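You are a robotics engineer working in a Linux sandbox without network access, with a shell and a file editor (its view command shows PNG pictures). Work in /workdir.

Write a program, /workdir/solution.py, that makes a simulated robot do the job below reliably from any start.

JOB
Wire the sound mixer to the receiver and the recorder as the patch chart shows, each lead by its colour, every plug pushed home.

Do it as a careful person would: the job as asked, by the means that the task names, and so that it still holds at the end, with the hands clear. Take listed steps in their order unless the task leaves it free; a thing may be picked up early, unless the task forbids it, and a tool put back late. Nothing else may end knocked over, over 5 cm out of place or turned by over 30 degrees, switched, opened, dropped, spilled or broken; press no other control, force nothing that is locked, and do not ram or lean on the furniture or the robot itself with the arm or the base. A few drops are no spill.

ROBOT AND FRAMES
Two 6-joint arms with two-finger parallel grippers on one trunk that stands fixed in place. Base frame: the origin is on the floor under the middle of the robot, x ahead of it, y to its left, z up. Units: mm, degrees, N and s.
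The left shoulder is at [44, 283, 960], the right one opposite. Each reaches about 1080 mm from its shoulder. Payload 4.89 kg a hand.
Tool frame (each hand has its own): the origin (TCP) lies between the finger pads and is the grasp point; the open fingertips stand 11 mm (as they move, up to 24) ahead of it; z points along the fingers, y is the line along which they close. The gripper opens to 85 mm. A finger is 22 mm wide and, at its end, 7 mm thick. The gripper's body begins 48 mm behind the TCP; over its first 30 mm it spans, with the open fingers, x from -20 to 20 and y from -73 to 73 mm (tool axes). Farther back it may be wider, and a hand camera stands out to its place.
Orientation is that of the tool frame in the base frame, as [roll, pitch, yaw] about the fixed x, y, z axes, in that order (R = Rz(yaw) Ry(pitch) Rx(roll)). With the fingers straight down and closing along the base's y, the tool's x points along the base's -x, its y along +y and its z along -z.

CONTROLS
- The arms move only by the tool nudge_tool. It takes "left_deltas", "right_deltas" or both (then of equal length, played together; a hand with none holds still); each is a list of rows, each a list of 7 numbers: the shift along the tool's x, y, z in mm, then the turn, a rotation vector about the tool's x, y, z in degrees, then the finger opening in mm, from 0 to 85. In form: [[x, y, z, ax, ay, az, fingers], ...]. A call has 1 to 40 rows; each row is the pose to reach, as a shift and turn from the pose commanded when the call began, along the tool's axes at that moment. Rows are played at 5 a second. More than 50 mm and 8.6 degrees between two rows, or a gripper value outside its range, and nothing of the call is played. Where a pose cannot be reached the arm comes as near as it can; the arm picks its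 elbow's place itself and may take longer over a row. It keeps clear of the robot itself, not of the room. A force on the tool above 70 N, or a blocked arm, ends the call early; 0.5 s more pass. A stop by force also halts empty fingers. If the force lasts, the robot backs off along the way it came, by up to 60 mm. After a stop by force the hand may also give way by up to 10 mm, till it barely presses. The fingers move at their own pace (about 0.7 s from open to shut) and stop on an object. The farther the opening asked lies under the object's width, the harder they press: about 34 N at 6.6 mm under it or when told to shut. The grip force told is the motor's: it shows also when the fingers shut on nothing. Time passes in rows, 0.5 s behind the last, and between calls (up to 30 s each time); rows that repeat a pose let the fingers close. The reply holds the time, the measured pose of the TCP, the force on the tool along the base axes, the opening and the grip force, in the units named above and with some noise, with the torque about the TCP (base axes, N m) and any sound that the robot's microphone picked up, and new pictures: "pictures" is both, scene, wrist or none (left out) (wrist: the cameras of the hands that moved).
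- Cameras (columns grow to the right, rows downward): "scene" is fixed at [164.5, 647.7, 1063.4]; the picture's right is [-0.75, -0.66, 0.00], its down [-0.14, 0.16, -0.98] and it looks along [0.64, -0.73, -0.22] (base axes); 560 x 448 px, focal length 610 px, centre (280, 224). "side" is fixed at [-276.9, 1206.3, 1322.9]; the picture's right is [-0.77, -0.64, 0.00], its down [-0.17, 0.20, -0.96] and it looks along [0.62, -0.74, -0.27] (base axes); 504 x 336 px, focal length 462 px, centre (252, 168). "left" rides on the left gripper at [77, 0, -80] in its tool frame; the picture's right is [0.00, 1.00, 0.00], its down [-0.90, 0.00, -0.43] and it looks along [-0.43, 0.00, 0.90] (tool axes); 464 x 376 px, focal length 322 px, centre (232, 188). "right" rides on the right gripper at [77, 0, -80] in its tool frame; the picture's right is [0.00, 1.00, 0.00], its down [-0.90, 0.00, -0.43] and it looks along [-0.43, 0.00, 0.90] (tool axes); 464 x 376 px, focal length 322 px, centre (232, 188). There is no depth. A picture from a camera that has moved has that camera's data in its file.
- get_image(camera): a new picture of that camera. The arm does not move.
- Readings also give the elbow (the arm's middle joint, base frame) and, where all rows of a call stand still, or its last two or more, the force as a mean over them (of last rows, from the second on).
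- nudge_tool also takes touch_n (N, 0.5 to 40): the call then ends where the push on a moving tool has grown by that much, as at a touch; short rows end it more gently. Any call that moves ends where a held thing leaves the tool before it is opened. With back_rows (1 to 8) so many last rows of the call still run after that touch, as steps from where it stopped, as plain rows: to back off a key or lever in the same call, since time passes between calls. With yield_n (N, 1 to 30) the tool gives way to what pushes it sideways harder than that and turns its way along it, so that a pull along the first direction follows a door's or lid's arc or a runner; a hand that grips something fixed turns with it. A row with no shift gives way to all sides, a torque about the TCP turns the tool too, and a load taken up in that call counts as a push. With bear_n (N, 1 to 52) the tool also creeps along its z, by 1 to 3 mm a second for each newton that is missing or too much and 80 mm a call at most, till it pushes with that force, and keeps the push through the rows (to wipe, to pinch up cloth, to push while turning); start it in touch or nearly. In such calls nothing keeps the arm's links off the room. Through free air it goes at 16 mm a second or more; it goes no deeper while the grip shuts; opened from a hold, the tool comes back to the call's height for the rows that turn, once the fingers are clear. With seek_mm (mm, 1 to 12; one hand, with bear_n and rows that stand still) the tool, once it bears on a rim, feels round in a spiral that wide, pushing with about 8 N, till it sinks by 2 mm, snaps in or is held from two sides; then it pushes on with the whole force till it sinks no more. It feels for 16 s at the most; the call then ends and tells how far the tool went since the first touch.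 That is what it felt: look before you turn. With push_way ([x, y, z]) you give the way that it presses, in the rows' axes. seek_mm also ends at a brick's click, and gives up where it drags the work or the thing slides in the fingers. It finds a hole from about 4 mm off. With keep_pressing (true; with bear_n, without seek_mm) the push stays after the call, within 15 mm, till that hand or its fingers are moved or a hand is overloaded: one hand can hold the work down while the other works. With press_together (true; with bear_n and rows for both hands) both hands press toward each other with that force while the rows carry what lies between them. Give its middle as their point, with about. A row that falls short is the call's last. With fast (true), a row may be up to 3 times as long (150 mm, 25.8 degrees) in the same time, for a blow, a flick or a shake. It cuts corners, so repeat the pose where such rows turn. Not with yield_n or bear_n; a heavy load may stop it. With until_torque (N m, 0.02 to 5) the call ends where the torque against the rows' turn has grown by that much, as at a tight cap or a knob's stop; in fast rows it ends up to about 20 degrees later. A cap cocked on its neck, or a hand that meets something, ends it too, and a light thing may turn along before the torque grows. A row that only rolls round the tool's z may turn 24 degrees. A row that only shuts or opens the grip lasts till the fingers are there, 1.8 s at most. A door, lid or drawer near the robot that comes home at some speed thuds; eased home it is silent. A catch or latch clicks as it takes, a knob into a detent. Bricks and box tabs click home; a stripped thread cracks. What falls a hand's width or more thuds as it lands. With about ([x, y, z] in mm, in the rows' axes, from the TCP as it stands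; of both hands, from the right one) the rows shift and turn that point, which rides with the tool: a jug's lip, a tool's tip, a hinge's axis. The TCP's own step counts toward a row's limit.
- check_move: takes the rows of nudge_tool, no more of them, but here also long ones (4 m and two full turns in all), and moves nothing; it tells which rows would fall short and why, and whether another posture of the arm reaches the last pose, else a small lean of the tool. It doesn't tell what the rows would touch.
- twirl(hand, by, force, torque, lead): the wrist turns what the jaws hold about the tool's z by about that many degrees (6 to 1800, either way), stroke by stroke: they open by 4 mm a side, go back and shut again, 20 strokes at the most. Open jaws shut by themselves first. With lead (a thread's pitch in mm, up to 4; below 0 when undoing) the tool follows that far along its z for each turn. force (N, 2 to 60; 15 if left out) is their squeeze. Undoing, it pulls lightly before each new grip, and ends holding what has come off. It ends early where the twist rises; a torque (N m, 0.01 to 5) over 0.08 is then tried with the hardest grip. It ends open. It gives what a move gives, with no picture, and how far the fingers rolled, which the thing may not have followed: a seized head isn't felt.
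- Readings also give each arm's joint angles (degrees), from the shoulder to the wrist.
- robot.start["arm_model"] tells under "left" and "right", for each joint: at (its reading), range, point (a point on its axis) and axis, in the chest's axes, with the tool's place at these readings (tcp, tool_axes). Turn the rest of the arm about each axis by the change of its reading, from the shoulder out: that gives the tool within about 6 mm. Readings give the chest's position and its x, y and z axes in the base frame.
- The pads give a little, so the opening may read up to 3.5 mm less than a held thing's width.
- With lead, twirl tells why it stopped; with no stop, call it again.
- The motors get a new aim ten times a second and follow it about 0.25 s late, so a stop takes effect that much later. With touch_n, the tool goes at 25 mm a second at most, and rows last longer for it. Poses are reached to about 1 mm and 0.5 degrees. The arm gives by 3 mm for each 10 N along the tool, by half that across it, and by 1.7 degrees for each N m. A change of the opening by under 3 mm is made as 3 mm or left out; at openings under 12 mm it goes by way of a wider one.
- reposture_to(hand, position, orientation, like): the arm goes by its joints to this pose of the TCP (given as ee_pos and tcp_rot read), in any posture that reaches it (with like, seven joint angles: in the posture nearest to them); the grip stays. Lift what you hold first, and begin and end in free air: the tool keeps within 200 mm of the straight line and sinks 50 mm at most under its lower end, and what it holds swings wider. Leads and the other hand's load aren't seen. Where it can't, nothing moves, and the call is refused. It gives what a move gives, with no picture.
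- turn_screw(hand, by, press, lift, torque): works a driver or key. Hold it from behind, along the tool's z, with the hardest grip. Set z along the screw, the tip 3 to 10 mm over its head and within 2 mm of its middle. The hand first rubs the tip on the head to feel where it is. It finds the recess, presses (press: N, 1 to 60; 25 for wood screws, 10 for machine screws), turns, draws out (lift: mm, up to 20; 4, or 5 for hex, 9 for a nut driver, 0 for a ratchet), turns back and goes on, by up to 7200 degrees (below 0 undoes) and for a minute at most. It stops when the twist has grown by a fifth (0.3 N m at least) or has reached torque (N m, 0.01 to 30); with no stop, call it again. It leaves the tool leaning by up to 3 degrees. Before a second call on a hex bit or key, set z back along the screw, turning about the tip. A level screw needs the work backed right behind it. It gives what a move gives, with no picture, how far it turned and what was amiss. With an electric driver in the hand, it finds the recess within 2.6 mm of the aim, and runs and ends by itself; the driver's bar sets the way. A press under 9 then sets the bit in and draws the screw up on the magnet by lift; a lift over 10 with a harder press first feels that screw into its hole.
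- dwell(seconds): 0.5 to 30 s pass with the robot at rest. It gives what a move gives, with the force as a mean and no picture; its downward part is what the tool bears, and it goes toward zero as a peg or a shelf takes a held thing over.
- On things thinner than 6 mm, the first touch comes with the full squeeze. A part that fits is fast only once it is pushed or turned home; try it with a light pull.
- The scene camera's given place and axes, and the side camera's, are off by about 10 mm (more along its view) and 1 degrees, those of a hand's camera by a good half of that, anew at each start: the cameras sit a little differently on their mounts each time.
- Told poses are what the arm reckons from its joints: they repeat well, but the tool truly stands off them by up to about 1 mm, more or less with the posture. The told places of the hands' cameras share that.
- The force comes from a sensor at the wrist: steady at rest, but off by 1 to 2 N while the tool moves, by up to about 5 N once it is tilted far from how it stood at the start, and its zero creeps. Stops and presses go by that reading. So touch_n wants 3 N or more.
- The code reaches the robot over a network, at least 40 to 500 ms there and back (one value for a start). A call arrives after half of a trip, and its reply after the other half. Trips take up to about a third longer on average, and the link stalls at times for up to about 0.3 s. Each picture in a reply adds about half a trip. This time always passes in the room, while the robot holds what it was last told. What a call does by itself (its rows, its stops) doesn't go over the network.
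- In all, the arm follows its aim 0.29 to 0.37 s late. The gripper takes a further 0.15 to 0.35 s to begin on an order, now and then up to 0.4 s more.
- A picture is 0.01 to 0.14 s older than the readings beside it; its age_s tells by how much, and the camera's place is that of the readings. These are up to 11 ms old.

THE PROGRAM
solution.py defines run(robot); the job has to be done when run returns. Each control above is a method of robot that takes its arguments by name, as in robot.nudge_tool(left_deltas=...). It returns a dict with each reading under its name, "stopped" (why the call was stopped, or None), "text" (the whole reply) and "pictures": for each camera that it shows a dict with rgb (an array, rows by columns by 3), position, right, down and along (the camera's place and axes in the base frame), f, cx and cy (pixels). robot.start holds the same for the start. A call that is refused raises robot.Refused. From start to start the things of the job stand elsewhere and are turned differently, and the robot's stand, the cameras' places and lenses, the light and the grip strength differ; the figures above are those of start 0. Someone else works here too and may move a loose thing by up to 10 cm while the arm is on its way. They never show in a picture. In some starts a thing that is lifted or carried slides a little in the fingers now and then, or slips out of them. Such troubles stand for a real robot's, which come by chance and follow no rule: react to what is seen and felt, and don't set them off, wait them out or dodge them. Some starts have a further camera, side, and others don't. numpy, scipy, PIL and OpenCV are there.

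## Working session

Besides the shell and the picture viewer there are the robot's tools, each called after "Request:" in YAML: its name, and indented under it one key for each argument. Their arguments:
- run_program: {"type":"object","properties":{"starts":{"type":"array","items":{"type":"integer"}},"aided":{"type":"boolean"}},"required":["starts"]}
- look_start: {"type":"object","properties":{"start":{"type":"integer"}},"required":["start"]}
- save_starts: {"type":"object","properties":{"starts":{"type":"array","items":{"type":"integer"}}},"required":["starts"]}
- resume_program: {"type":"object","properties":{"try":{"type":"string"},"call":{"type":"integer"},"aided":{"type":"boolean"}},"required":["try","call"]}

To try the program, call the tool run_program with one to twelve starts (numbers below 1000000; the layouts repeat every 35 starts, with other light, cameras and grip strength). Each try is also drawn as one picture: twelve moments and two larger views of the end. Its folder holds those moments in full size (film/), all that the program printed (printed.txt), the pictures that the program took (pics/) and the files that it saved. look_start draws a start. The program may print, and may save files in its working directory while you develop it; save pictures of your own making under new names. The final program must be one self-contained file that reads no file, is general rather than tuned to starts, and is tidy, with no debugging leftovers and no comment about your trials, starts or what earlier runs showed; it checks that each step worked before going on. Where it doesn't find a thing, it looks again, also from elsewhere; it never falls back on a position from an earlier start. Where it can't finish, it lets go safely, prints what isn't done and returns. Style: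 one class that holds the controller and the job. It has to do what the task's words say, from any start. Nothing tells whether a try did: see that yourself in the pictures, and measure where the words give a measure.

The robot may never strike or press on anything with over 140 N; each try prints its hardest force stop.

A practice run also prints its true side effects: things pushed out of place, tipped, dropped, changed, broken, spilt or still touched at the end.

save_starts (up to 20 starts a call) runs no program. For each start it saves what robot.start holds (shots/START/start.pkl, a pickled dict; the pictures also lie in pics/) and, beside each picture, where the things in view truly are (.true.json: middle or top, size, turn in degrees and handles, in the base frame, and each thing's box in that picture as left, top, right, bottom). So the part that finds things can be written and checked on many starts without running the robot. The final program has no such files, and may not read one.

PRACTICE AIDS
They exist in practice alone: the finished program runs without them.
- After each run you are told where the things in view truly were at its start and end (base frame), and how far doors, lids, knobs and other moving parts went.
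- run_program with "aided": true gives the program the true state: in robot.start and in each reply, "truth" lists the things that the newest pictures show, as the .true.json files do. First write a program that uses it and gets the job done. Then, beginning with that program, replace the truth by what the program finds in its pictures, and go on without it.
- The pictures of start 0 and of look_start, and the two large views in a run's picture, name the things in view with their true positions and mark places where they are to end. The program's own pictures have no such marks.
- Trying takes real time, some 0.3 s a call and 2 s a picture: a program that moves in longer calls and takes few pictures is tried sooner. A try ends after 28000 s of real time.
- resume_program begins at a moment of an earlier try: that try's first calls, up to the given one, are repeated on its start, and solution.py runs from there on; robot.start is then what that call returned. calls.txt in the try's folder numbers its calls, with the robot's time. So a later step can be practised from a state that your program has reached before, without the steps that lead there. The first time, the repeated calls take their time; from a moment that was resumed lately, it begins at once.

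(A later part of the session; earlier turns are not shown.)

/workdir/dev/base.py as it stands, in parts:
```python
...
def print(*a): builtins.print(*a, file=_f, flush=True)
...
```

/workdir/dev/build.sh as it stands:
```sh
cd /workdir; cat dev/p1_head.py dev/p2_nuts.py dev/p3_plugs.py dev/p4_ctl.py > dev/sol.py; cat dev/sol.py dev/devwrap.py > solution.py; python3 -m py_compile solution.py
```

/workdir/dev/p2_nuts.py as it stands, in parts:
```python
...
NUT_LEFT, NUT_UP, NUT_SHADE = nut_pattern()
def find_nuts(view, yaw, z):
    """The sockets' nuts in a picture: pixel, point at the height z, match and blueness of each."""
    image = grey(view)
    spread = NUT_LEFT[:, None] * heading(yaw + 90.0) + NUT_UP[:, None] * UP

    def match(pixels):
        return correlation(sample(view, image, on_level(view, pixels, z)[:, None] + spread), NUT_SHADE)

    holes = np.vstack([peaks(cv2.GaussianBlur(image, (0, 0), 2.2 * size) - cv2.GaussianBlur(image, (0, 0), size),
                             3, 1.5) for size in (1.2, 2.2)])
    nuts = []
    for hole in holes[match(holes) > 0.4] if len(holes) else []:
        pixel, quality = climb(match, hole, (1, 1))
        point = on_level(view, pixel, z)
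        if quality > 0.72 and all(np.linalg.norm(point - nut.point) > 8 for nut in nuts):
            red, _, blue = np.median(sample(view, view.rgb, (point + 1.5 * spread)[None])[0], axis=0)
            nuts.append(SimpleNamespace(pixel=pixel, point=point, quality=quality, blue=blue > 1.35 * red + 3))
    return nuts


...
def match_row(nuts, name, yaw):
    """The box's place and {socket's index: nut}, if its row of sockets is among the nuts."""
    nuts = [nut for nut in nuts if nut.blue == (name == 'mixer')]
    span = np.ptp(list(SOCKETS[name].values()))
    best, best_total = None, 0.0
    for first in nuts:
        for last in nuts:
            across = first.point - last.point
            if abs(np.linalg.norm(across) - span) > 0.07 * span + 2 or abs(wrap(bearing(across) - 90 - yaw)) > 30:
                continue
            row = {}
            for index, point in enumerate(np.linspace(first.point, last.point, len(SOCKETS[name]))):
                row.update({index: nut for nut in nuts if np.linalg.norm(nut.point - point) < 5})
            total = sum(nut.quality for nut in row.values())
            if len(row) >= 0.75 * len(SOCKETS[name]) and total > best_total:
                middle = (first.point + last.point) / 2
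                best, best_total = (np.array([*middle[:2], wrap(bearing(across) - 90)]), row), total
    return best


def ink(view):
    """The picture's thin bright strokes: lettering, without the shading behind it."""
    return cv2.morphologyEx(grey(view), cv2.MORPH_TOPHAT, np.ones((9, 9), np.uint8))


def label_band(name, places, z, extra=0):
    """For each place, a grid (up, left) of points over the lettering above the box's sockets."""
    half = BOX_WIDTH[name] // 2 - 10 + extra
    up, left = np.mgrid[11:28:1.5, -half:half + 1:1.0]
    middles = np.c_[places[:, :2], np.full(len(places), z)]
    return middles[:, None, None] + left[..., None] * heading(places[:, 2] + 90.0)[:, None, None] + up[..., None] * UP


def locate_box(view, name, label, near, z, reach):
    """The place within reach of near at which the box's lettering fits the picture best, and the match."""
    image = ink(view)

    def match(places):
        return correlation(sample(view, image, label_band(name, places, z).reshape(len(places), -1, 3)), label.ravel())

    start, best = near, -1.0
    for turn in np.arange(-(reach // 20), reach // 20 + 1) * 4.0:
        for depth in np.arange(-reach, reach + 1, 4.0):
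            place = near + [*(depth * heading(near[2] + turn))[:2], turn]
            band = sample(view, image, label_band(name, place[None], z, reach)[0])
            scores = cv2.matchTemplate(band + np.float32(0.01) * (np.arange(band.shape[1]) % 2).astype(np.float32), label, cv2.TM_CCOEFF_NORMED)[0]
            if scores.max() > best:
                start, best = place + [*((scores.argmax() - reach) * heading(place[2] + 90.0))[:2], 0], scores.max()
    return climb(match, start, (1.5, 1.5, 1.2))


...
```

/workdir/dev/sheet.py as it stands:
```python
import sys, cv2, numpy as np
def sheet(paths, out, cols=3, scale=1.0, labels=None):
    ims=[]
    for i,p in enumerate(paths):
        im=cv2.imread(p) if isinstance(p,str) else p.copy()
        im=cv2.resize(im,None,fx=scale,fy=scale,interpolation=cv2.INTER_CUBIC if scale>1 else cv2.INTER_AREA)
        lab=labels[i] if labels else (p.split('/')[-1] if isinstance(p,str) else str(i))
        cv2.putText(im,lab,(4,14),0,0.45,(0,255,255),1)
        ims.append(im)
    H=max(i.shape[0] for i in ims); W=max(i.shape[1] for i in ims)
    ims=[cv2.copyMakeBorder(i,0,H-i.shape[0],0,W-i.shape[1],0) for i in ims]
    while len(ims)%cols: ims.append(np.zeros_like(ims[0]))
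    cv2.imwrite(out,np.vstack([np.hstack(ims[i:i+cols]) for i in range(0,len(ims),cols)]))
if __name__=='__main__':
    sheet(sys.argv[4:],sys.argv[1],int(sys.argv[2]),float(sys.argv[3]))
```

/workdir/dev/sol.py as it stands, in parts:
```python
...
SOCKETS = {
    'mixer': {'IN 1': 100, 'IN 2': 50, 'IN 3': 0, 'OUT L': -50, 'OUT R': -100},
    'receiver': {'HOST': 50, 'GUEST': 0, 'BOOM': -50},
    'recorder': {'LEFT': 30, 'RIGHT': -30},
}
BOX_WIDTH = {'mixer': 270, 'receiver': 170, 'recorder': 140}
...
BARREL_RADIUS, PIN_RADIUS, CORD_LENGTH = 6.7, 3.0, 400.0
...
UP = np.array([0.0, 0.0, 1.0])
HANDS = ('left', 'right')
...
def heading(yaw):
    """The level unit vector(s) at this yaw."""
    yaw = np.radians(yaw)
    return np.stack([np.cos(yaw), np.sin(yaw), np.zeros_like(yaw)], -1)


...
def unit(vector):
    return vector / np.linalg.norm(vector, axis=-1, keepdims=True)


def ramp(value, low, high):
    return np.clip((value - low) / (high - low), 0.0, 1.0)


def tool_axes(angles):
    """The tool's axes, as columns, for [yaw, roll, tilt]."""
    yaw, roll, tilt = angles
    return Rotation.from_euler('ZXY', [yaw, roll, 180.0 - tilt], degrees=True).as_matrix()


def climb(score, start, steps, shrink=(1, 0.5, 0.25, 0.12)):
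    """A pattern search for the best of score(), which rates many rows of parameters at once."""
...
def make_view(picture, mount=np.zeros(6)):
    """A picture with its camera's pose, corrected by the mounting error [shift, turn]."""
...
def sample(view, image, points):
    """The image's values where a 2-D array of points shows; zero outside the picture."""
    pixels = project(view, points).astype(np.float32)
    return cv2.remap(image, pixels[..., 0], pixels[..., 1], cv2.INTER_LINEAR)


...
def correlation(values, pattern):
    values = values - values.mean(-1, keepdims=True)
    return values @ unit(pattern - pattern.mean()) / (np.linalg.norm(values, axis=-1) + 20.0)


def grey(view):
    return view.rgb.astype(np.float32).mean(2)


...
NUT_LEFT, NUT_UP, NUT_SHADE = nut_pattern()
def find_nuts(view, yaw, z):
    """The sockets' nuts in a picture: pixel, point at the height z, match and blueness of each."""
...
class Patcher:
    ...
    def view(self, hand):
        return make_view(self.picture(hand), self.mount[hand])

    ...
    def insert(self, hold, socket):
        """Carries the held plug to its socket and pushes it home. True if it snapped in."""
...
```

```bash
cd /workdir && cat > dev/pv.py <<'EOF'
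"""pv.py run idx,idx,... [cols scale crop] -> dev/o.png"""
import sys, pickle, cv2, numpy as np
sys.path.insert(0,'/workdir/dev')
from sheet import sheet
def load(run):
    d=pickle.load(open(f'/workdir/runs/{run}/pics.pkl','rb'))
    for p in d['pics']:
        p['pic']['rgb']=cv2.imdecode(p['pic']['png'],1)
    return d
if __name__=='__main__':
    d=load(sys.argv[1]); idx=[]
    for t in sys.argv[2].split(','):
        if '-' in t: a,b=t.split('-'); idx+=list(range(int(a),int(b)+1))
        else: idx.append(int(t))
    idx=[i for i in idx if i<len(d['pics'])]
    cols=int(sys.argv[3]) if len(sys.argv)>3 else 3; sc=float(sys.argv[4]) if len(sys.argv)>4 else 1
    crop=[int(v) for v in sys.argv[5].split(',')] if len(sys.argv)>5 else [0,0,464,376]
    sheet([np.ascontiguousarray(d['pics'][i]['pic']['rgb'][crop[1]:crop[3],crop[0]:crop[2],::-1]) for i in idx],'/workdir/dev/o.png',cols,sc,[f"{i} {d['pics'][i]['hand'][0]} {d['pics'][i]['who'][:30]}" for i in idx])
EOF
grep -n "pick ('recorder', 'RIGHT')" runs/007_start0/log.txt | cut -c1-20; awk '/pick \(.recorder., .RIGHT.\)/{f=1} f{print; n++} n>24{exit}' runs/007_start0/log.txt | cut -c1-260; echo; awk '/pick \(.receiver., .HOST.\)/{f=1} f{print; n++} n>24{exit}' runs/007_start0/log.txt | cut -c1-260; python3 dev/pv.py 007_start2 0-5 3 1
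```

```text
283:# pick ('recorde
# pick ('recorder', 'RIGHT') [ 734.2 -257.9  746.6  261. ] namespace(hand='right', roll=0, tilt=0, cost=np.float64(0.0), direct=True) [0. 0. 0. 0. 0. 0. 0.] [0. 0. 0. 0. 0. 0. 0.]
216 410.5 r travel [ 725.9 -309.2  864.8  -98.5    0.1  -12.1] F [-0.3 -0.7  0.1] w 22.3   
217 411.7 r travel<pick [ 734.8 -256.6  865.3  -99.3   -0.1   -0.4] F [-0.2 -0.9 -0.1] w 22.3   
218 413.5 r travel<pick [ 734.6 -257.3  839.6  -98.8    0.     0.1] F [-0.1 -0.2  0.3] w 22.3   
219 416.9 r pick [ 734.4 -256.8  773.3  -98.8   -0.1    0.1] F [ 0.1 -0.4  0.5] w 22.3   
220 419.4 r pick [ 734.4 -256.6  764.2  -99.3    0.     0.1] F [-0.1  0.   0.7] w 22.0 TOUCH  
# landed -0.22655397306186842
221 420.3 r pick [ 734.4 -256.7  764.2  -98.8    0.     0.1] F [-0.1 -0.1  0. ] w 22.3   
222 422.1 r set_fingers<pick [ 733.5 -257.4  764.3  -98.8   -0.1    0.1] F [ 0.   0.3 -0.2] w 14.0   
223 423.0 r pick [ 735.4 -245.4  788.7  -98.8   -0.1    0.2] F [-0.4 -0.9 -0.6] w 14.0   
224 424.2 r pick [ 737.6 -231.3  839.4  -98.8   -0.1    0.1] F [-0.2 -0.1 -0.8] w 14.0   
225 425.1 r view<check_hold<check_hold [ 737.6 -231.2  839.3  -98.8    0.     0.1] F [-0.5 -0.3 -1. ] w 14.0  PIC52 
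# hold namespace(hand='right', colour='blue', middle=array([-0.3,  0. , 17.7]), tilt=np.float64(0.10000015230858139), direct=True)
226 429.6 r insert [ 700.2 -260.   844.    -0.1   -0.2   38.4] F [ 1.7  3.6 -0.5] w 14.0   
227 430.5 r view<insert [ 700.2 -260.   843.9   -0.1   -0.2   38.4] F [ 1.6  3.4 -0.6] w 14.0  PIC53 
# box recorder [ 809.3 -231.2   -1.8] 0.61
228 432.6 r insert [ 738.2 -259.2  822.1   -1.5    0.2    0.2] F [ 0.   2.4 -0.5] w 14.0   
229 434.4 r insert [ 749.1 -259.6  797.6   -2.1   -0.2   -0.3] F [-0.1  1.9 -0.2] w 14.0   
230 435.4 r insert [ 755.6 -259.4  797.7   -1.8    0.3    0. ] F [-0.2  2.  -0.6] w 14.0   
231 436.4 r view<check_hold<check_hold [ 755.7 -259.5  797.9   -1.8    0.3    0.1] F [-0.4  2.  -0.7] w 14.0  PIC54 
# hold namespace(hand='right', colour='blue', middle=array([-0.3,  0. , 17.7]), tilt=np.float64(0.10000015230858139), direct=True)
# aim [-0.3  0.1  0.3 -0.   0.3  0. ]
232 439.0 r insert [ 771.6 -259.   797.7   -1.6   -0.1    0.1] F [-1.9  4.7  0.4] w 14.0   
# entered True 8.534273708377977
233 442.2 r insert [ 787.4 -259.4  797.3   -1.    -0.1   -0.2] F [ 5.7  3.7 -2.4] w 14.0 TOUCH  

# pick ('receiver', 'HOST') [680.6 281.6 747.4  80.5] namespace(hand='left', roll=0, tilt=0, cost=np.float64(0.0), direct=True) [0. 0. 0. 0. 0. 0. 0.] [0. 0. 0. 0. 0. 0. 0.]
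277 516.8 l travel [687.5 334.8 865.   82.2  -0.1 -12. ] F [-0.3 -0.1  0. ] w 22.3   
278 517.9 l travel<pick [680.5 280.2 865.   80.1  -0.2   0. ] F [ 0.3  0.9 -0.1] w 22.3   
279 519.6 l travel<pick [680.  280.5 840.9  80.6  -0.1  -0.1] F [-0.3  0.   0.7] w 22.3   
280 523.1 l pick [680.3 280.3 773.6  80.6   0.4   0.2] F [0.  0.  0.5] w 22.3   
281 525.6 l pick [680.3 280.6 763.4  80.6   0.   -0.1] F [0.2 0.1 0.8] w 22.3 TOUCH  
# landed -1.7685521811603166
282 526.6 l pick [680.4 280.6 764.3  80.1   0.   -0.1] F [ 0.2 -0.2  0.3] w 22.3   
283 528.3 l set_fingers<pick [680.4 280.6 764.2  80.1   0.   -0.1] F [ 0.4 -0.3  0.2] w 14.0   
284 529.3 l pick [678.1 268.7 789.   80.1   0.   -0.1] F [ 0.4  0.4 -0.2] w 14.0   
285 530.4 l pick [675.5 254.2 839.2  80.1   0.   -0.1] F [-0.1  0.1 -0.6] w 13.7   
286 531.4 l view<check_hold<check_hold [675.6 254.2 839.2  80.1   0.   -0.1] F [ 0.4  0.  -0.6] w 13.7  PIC64 
# hold namespace(hand='left', colour='red', middle=array([-1. ,  0. , 16.8]), tilt=np.float64(-0.10000000000002274), direct=True)
287 535.2 l insert [697.8 309.  843.4   0.   -0.1  38.3] F [-2.  -4.  -1.5] w 13.3   
288 536.2 l view<insert [698.  309.4 843.5   0.1   0.   38.4] F [-1.4 -3.  -1. ] w 13.7  PIC65 
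# box receiver [808.7 259.3   0.5] 0.65
289 538.0 l insert [737.6 308.7 822.4   0.6  -0.1  -0.6] F [-0.2 -2.   0.1] w 13.7   
290 539.9 l insert [747.5 308.6 797.7   0.7   0.1  -0.3] F [-0.2 -1.7  0.2] w 13.7   
291 540.8 l insert [755.6 309.2 796.4   0.3  -0.1   0.4] F [ 0.1 -2.4  0. ] w 13.7   
292 541.8 l view<check_hold<check_hold [755.4 308.9 797.4   0.3  -0.1   0.4] F [-0.2 -2.2  0.2] w 13.7  PIC66 
# hold namespace(hand='left', colour='red', middle=array([-1. ,  0. , 16.8]), tilt=np.float64(-0.10000000000002274), direct=True)
# aim [ 0.2  0.1 -0.1 -0.2 -0.1  0.5]
293 544.5 l insert [767.9 308.2 796.3   0.7  -0.1  -0.2] F [-0.5 -3.5  0. ] w 13.7 TOUCH  
# entered True 5.674732961644383
294 548.6 l insert [791.5 309.1 799.8   0.5  -0.1  -1.1] F [-5.1 -1.4  4.7] w 13.3 TOUCH  
```

View /workdir/dev/o.png

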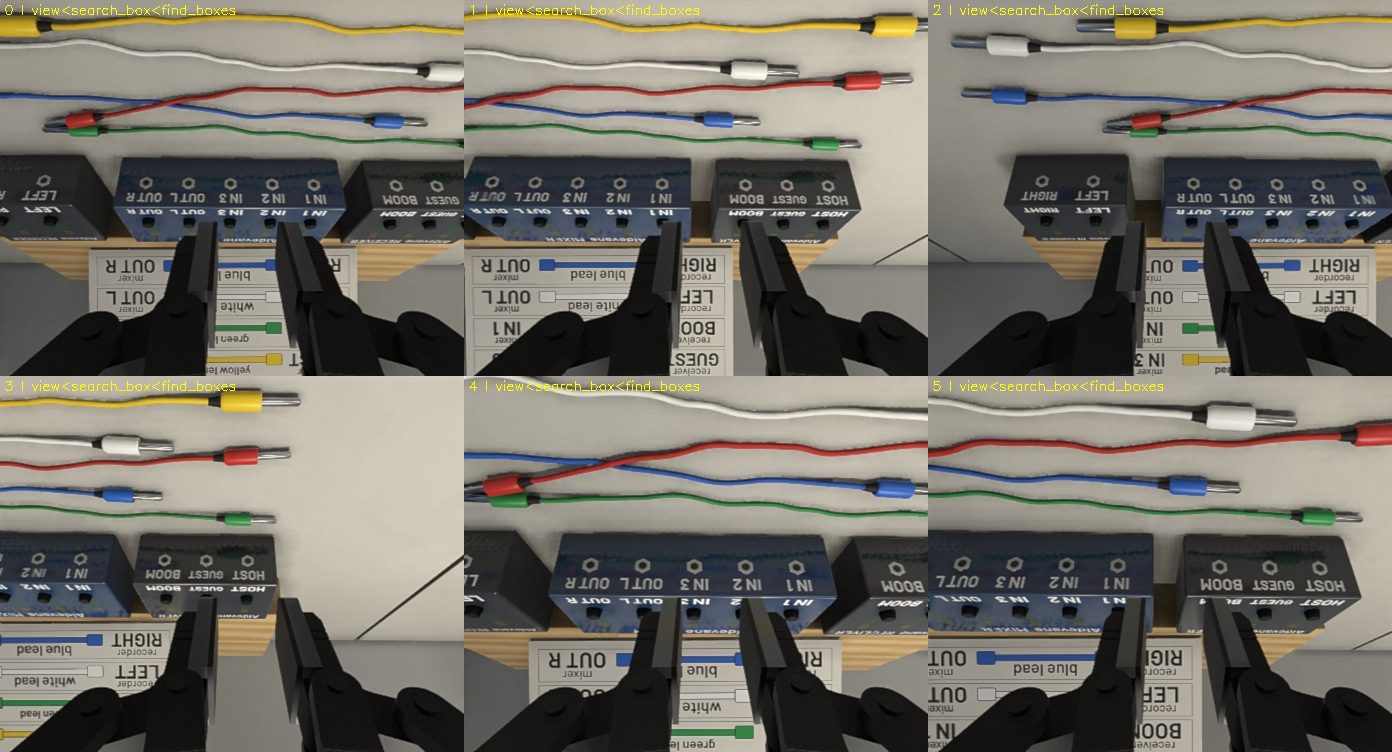

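```bash
cd /workdir && cat > dev/t1.py <<'EOF'
import sys; sys.path.insert(0,'/workdir/dev')
from pv import *; from sol import *
np.set_printoptions(precision=1, suppress=True, linewidth=250)
d=load('007_start2')
for i in (0,4):
    p=d['pics'][i]; v=make_view(p['pic'])
    spread = NUT_LEFT[:, None] * heading(90.0) + NUT_UP[:, None] * UP
    for n in find_nuts(v,0,780): print(n.point,round(n.quality,2),n.blue, np.median(sample(v, v.rgb, (n.point + 1.5 * spread)[None])[0], axis=0))
    print()
EOF
python3 dev/t1.py; python3 dev/pv.py 007_start0 52,53,54,64,65,66 3 1
```

```text
[795.   61.9 780. ] 0.94 False [42. 48. 58.]
[794.4  13.  780. ] 0.94 False [40. 45. 55.]
[795.1 110.7 780. ] 0.94 False [42. 48. 58.]
[795.6 208.4 780. ] 0.94 False [50. 50. 48.]
[793.7 -84.9 780. ] 0.93 False [37. 41. 49.]
[794.  -35.8 780. ] 0.93 False [39. 44. 52.]
[796.  257.2 780. ] 0.92 False [52. 52. 49.]
[ 790.5 -200.5  780. ] 0.94 False [38. 38. 38.]

[795.9 111.3 780. ] 0.94 False [45. 51. 62.]
[796.5 208.7 780. ] 0.94 False [56. 55. 53.]
[795.7  62.4 780. ] 0.94 False [46. 51. 63.]
[795.7  13.7 780. ] 0.95 False [43. 49. 60.]
[794.9 -84.2 780. ] 0.94 False [39. 43. 52.]
[795.2 -35.2 780. ] 0.94 False [42. 47. 56.]
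```

View /workdir/dev/o.png

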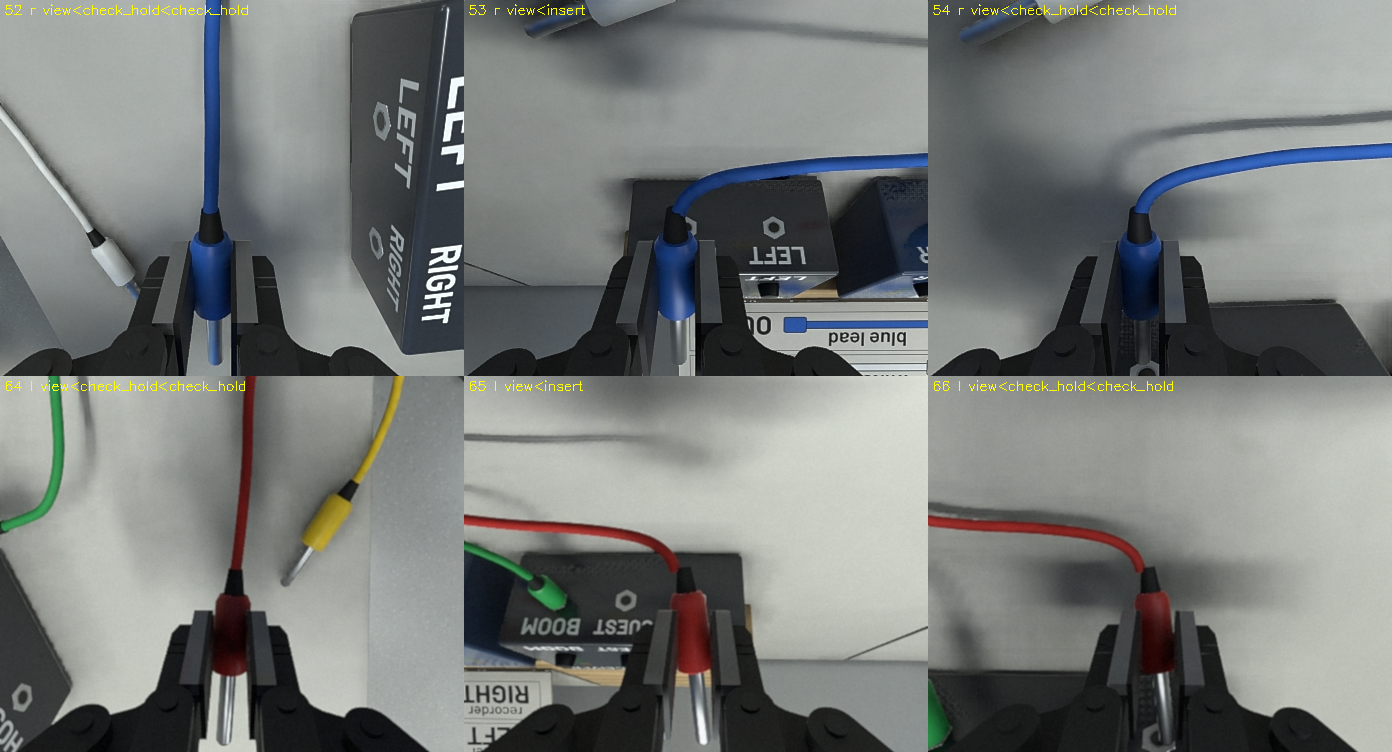

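```bash
cd /workdir && python3 - <<'EOF'
import sys; sys.path.insert(0,'/workdir/dev')
from pv import *
d=load('007_start0')
idx=[i for i,p in enumerate(d['pics']) if 'hold' in p['who']]
idx=[i for i in idx if d['pics'][i]['hand']=='left']+[i for i in idx if d['pics'][i]['hand']=='right']
sheet([np.ascontiguousarray(d['pics'][i]['pic']['rgb'][170:376,172:272,::-1]) for i in idx],'/workdir/dev/o.png',10,1.8,[f"{i} {d['pics'][i]['hand'][0]} {d['pics'][i]['width']}" for i in idx])
EOF
```

```text
(no output)
```

View /workdir/dev/o.png

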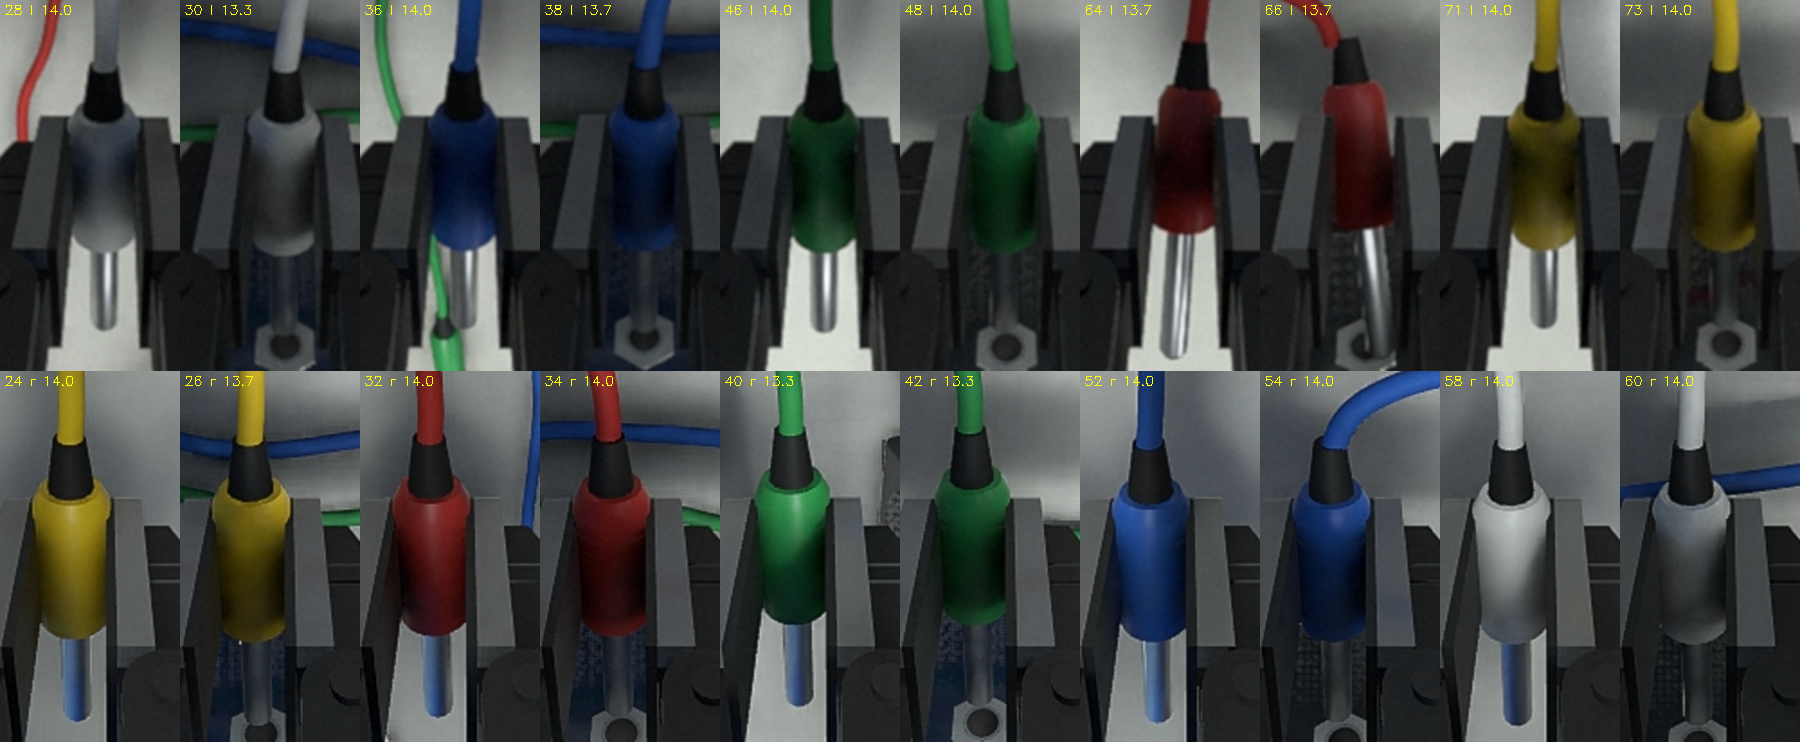

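```bash
cd /workdir && cat > dev/t2.py <<'EOF'
import sys; sys.path.insert(0,'/workdir/dev')
from pv import *; from sol import *
import matplotlib
matplotlib.use('Agg'); import matplotlib.pyplot as plt
d=load('007_start0')
fig,ax=plt.subplots(2,1,figsize=(13,8))
S=np.arange(-34,24,0.25); R=np.interp(S,[-25.01,-25,-15.01,-15,-12,15],[2.3,2.7,4.3,4.6,6.7,6.7])
for i,p in enumerate(d['pics']):
    if 'hold' not in p['who']: continue
    v=make_view(p['pic'],p['mount']); h=p['hold']; A=tool_axes(p['pose'][3:])
    mid=p['pose'][:3]+A@h['middle']; way=-A[:,0]
    n=v.eye-mid; n=unit(n-way*(n@way))
    pts=mid+S[:,None]*way+R[:,None]*n
    L=np.log(v.rgb.max(2).astype(np.float32)+4)
    ax[int(p['hand']=='right')].plot(S,sample(v,L,pts[None])[0],color={'white':'k','yellow':'orange'}.get(h['colour'],h['colour']))
for a in ax: a.grid(); a.set_xticks(range(-34,24,2))
plt.tight_layout(); plt.savefig('dev/o.png',dpi=80)
EOF
python3 dev/t2.py
```

```text
Traceback (most recent call last):
  File "/workdir/dev/t2.py", line 3, in <module>
    import matplotlib
ModuleNotFoundError: No module named 'matplotlib'
```

```bash
cd /workdir && cat > dev/t2.py <<'EOF'
import sys; sys.path.insert(0,'/workdir/dev')
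from pv import *; from sol import *
d=load('007_start0')
im=np.full((700,1200,3),255,np.uint8)
S=np.arange(-34,24,0.25); R=np.interp(S,[-25.01,-25,-15.01,-15,-12,15],[2.3,2.7,4.3,4.6,6.7,6.7])
for s in range(-34,24,2):
    cv2.line(im,((s+34)*20,0),((s+34)*20,700),(220,220,220)); cv2.putText(im,str(s),((s+34)*20-8,350),0,0.4,(0,0,0))
for i,p in enumerate(d['pics']):
    if 'hold' not in p['who']: continue
    v=make_view(p['pic'],p['mount']); h=p['hold']; A=tool_axes(p['pose'][3:])
    mid=p['pose'][:3]+A@h['middle']; way=-A[:,0]
    n=v.eye-mid; n=unit(n-way*(n@way))
    pts=mid+S[:,None]*way+R[:,None]*n
    L=np.log(v.rgb.max(2).astype(np.float32)+4)
    y=sample(v,L,pts[None])[0]
    cv2.polylines(im,[np.c_[(S+34)*20,350*(p['hand']=='right')+(5.6-y)*100].astype(np.int32)],False,{'white':(0,0,0),'yellow':(0,180,220),'red':(0,0,255),'green':(0,160,0),'blue':(255,0,0)}[h['colour']])
cv2.imwrite('dev/o.png',im)
EOF
python3 dev/t2.py
```

```text
(no output)
```

View /workdir/dev/o.png

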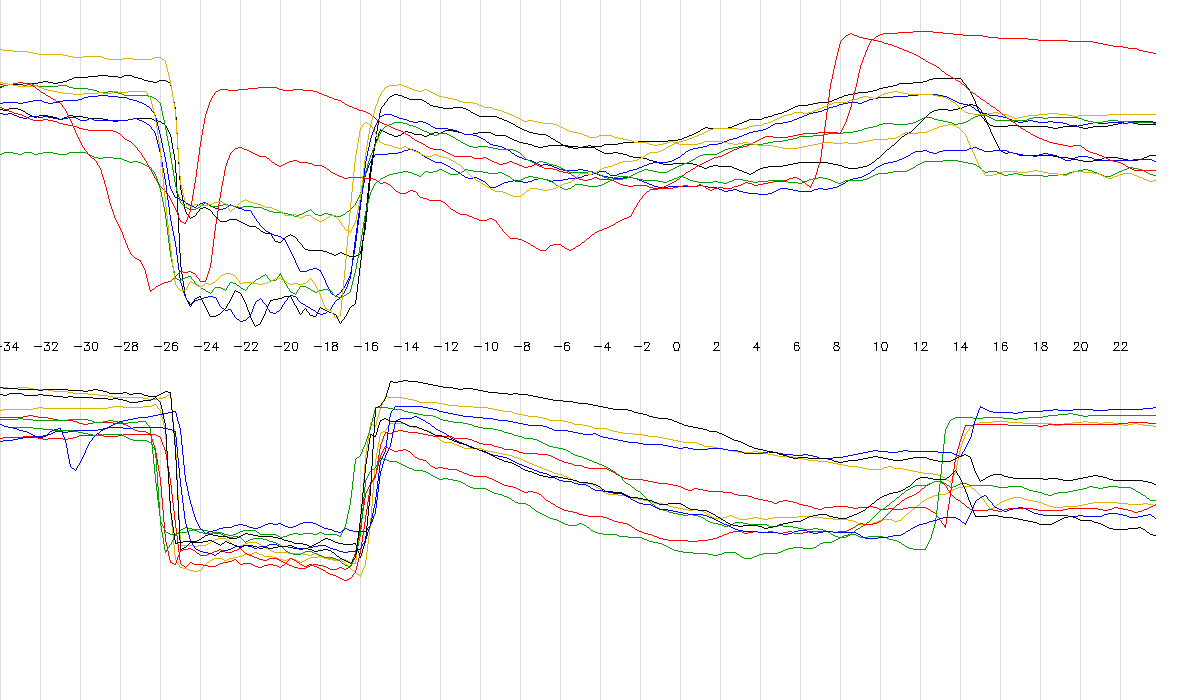

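```bash
cd /workdir && python3 - <<'EOF'
import re
p=open('dev/p2_nuts.py').read()
p=p.replace("blue=blue > 1.35 * red + 3))","blue=(blue + 2) / (red + 2)))")
p=p.replace('''    nuts = [nut for nut in nuts if nut.blue == (name == 'mixer')]
''','''    nuts = [nut for nut in nuts if (nut.blue > 1.1 if name == 'mixer' else nut.blue < 1.3)]
''')
p=p.replace('''def locate_box(view, name, label, near, z, reach):
    """The place within reach of near at which the box's lettering fits the picture best, and the match."""
    image = ink(view)

    def match(places):
        return correlation(sample(view, image, label_band(name, places, z).reshape(len(places), -1, 3)), label.ravel())
''','''def locate_box(view, name, label, empty, near, z, reach):
    """The place within reach of near where the box's lettering and its empty sockets fit best, and the match."""
    image, shade = ink(view), grey(view)

    def match(places):
        return correlation(sample(view, image, label_band(name, places, z).reshape(len(places), -1, 3)), label.ravel())

    def fine_match(places):
        middles, lefts = np.c_[places[:, :2], np.full(len(places), z)], heading(places[:, 2] + 90.0)
        nuts = [middles[:, None] + (left + NUT_LEFT)[:, None] * lefts[:, None] + NUT_UP[:, None] * UP for left in empty]
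        return match(places) + sum(np.maximum(correlation(sample(view, shade, nut), NUT_SHADE), 0) ** 4 for nut in nuts)
''')
p=p.replace('''    return climb(match, start, (1.5, 1.5, 1.2))
''','''    place, quality = climb(match, start, (1.5, 1.5, 1.2))
    return climb(fine_match, place, (1.0, 1.0, 0.8))[0], quality
''')
open('dev/p2_nuts.py','w').write(p)
p=open('dev/p3_plugs.py').read()
p+='''

def boot_slide(view, middle, way, reach):
    """How far along its axis a plug lies ahead of where it is thought to be, by its black boot; None if unseen."""
    along = np.arange(-29.0, -11.9, 0.25)
    radius = np.interp(along, [-25.1, -25, -15, -12], [2.3, 2.7, 4.5, BARREL_RADIUS])
    pattern = ramp(np.abs(along + 20.6), 4.3, 5.3)
    across = unit(np.cross(way, view.eye - middle))
    slides, asides = np.mgrid[-reach:reach + 0.1:0.2, -2:2.1:1.0].reshape(2, -1)
    ridge = middle + along[:, None] * way + radius[:, None] * np.cross(across, way)
    light = sample(view, np.log(view.rgb.max(2) + np.float32(4)),
                   ridge + (slides[:, None] * way + asides[:, None] * across)[:, None])
    scores = correlation(100 * light, pattern)
    best = scores.argmax()
    contrast = light[best, pattern == 1].mean() - light[best, pattern == 0].mean()
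    return float(slides[best]) if scores[best] > 0.72 and contrast > 0.25 and abs(slides[best]) < reach - 0.3 else None
'''
open('dev/p3_plugs.py','w').write(p)
EOF
sh dev/build.sh
cat > dev/t2.py <<'EOF'
import sys; sys.path.insert(0,'/workdir/dev')
from pv import *; from sol import *
np.set_printoptions(precision=1, suppress=True, linewidth=250)
d=load('007_start0')
for i,p in enumerate(d['pics']):
    v=make_view(p['pic'],p['mount'])
    if 'hold' in p['who'] or 'insert' in p['who']:
        h=p['hold']; A=tool_axes(p['pose'][3:])
        print(i,h['colour'],boot_slide(v,p['pose'][:3]+A@h['middle'],-A[:,0],10),end='; ')
    if 'insert' in p['who']:
        name=min(p['boxes'],key=lambda n:abs(p['boxes'][n][1]-p['pose'][1])-BOX_WIDTH[n]/2)
        print(name,*locate_box(v,name,d['labels'][name],[l for k,l in SOCKETS[name].items() if (name,k) not in p['filled']],p['boxes'][name],p['table']+40,16))
EOF
python3 dev/t2.py
```

```text
24 yellow -0.1999999999999993; 25 yellow -0.5999999999999996; mixer [800.9  13.3   2.8] 0.8004395961761475
26 yellow -0.1999999999999993; 28 white 0.20000000000000107; 29 white 1.200000000000001; mixer [798.8  14.    2.6] 0.7567876577377319
30 white -0.1999999999999993; 32 red 0.0; 33 red -0.7999999999999989; mixer [803.3  12.1   3.6] 0.7295877933502197
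34 red -0.1999999999999993; 36 blue -0.1999999999999993; 37 blue 0.20000000000000107; mixer [802.1  13.2   3.6] 0.6446693539619446
38 blue -0.7999999999999989; 40 green -0.7999999999999989; 41 green -1.4000000000000004; mixer [803.   12.6   4.2] 0.6085073351860046
42 green -0.7999999999999989; 46 green -0.1999999999999993; 47 green 0.6000000000000014; receiver [808.9 259.8  -0.1] 0.6783684492111206
48 green -0.5999999999999996; 52 blue 0.6000000000000014; 53 blue 0.8000000000000007; recorder [ 810.2 -231.1   -1.3] 0.6062961220741272
54 blue 0.8000000000000007; 58 white 0.0; 59 white -1.0; recorder [ 810.  -230.1    1.2] 0.5943333506584167
60 white -0.3999999999999986; 64 red -7.0; 65 red -7.8; receiver [808.8 259.3   0.4] 0.653564989566803
66 red -8.2; 71 yellow -1.0; 72 yellow 0.20000000000000107; receiver [809.4 259.6  -0.3] 0.6643481850624084
73 yellow -0.3999999999999986; 
```

```bash
cd /workdir && cat > dev/t3.py <<'EOF'
import sys; sys.path.insert(0,'/workdir/dev')
from pv import *; from sol import *
np.set_printoptions(precision=2, suppress=True, linewidth=250)
for run in ('007_start0','007_start2'):
  d=load(run)
  for hand in HANDS:
    E=[]
    for i,p in enumerate(d['pics']):
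        if p['hand']!=hand: continue
        v=make_view(p['pic']); A=tool_axes(p['pose'][3:])
        E.append(np.r_[(v.eye-p['pose'][:3])@A, Rotation.from_matrix(A.T@v.axes).as_euler('ZYX',degrees=True), v.f, p['pic'].get('age_s',0)])
    if E: print(run,hand,np.mean(E,0),np.std(E,0))
EOF
python3 dev/t3.py; python3 dev/pv.py 007_start0 25,29,33,37,41,59 3 1
```

```text
007_start0 left [ 77.34  -0.34 -80.78  90.     0.04 -25.49 321.6    0.04] [0.54 0.59 0.2  0.03 0.03 0.05 0.   0.01]
007_start0 right [ 75.94  -0.19 -79.88  90.     0.02 -25.45 321.6    0.04] [0.2  1.01 0.37 0.03 0.05 0.03 0.   0.01]
007_start2 left [ 76.19  -0.38 -80.13  89.94   0.04 -25.47 321.6    0.12] [0.18 0.16 0.17 0.02 0.03 0.03 0.   0.01]
007_start2 right [ 76.63   0.91 -79.85  89.93   0.03 -25.47 321.6    0.12] [0.3  0.16 0.2  0.02 0.04 0.02 0.   0.01]
```

View /workdir/dev/o.png

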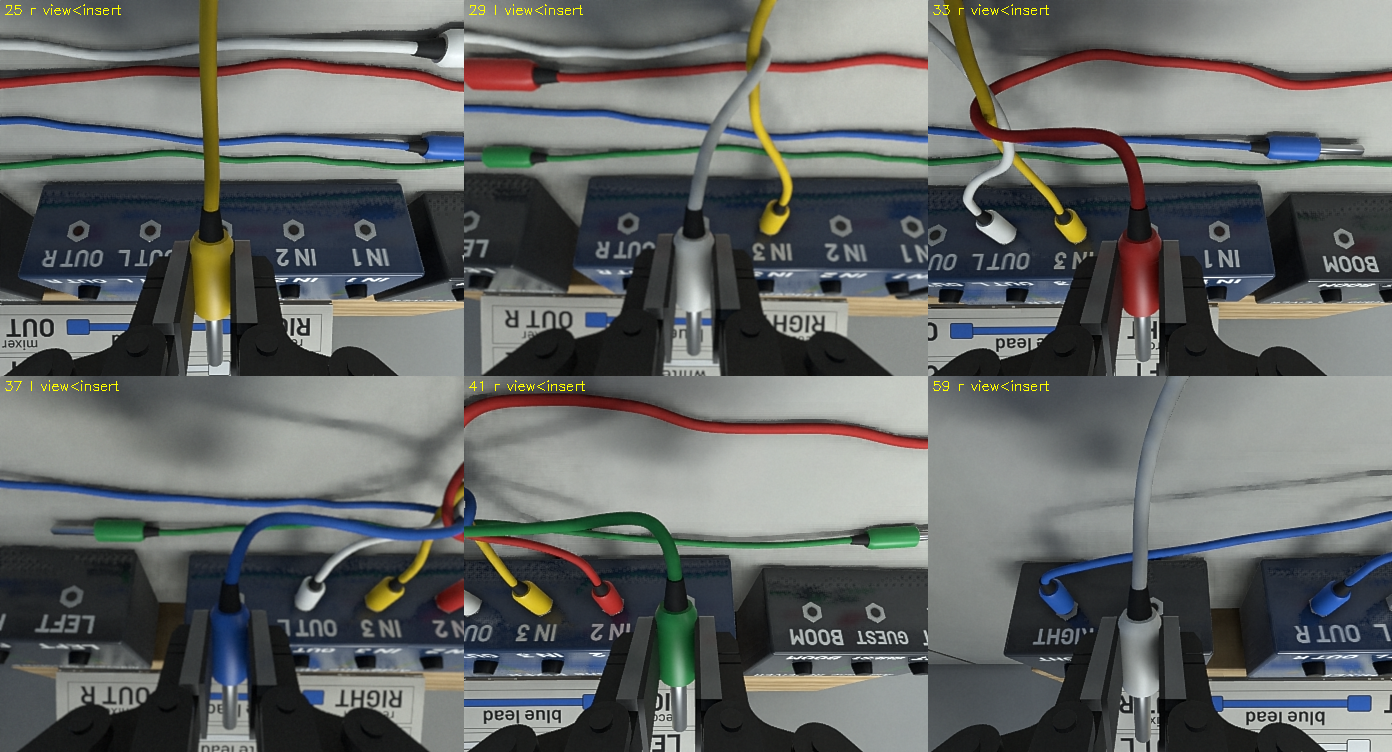

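```bash
cd /workdir && cat > dev/t3.py <<'EOF'
import sys; sys.path.insert(0,'/workdir/dev')
from pv import *; from sol import *
np.set_printoptions(precision=2, suppress=True, linewidth=250)
for run in ('007_start0',):
  d=load(run)
  for hand in HANDS:
    M=[];y=[]
    for i,p in enumerate(d['pics']):
        if p['hand']!=hand: continue
        v=make_view(p['pic']); A=tool_axes(p['pose'][3:])
        M.append(np.c_[A,np.eye(3)]); y.append(v.eye-p['pose'][:3])
    M=np.vstack(M); y=np.concatenate(y); s=np.linalg.lstsq(M,y,rcond=None)[0]
    print(hand,s,(M@s-y).reshape(-1,3).std(0))
print({k:(v if k!='rgb' and k!='png' else 0) for k,v in d['pics'][5]['pic'].items()})
EOF
python3 dev/t3.py
```

```text
left [ 76.94  -0.   -79.96  -0.32  -0.84   0.87] [0.15 0.17 0.14]
right [ 76.9   -0.02 -79.99   1.1   -0.93   0.13] [0.14 0.15 0.15]
{'position': array([ 616. , -200.5,  898.7]), 'right': array([-0.01,  0.94,  0.35]), 'down': array([ 0.49, -0.3 ,  0.82]), 'along': array([ 0.87,  0.18, -0.46]), 'f': 321.6, 'cx': 232.0, 'cy': 188.0, 'age_s': 0.05, 'png': 0, 'rgb': 0}
```

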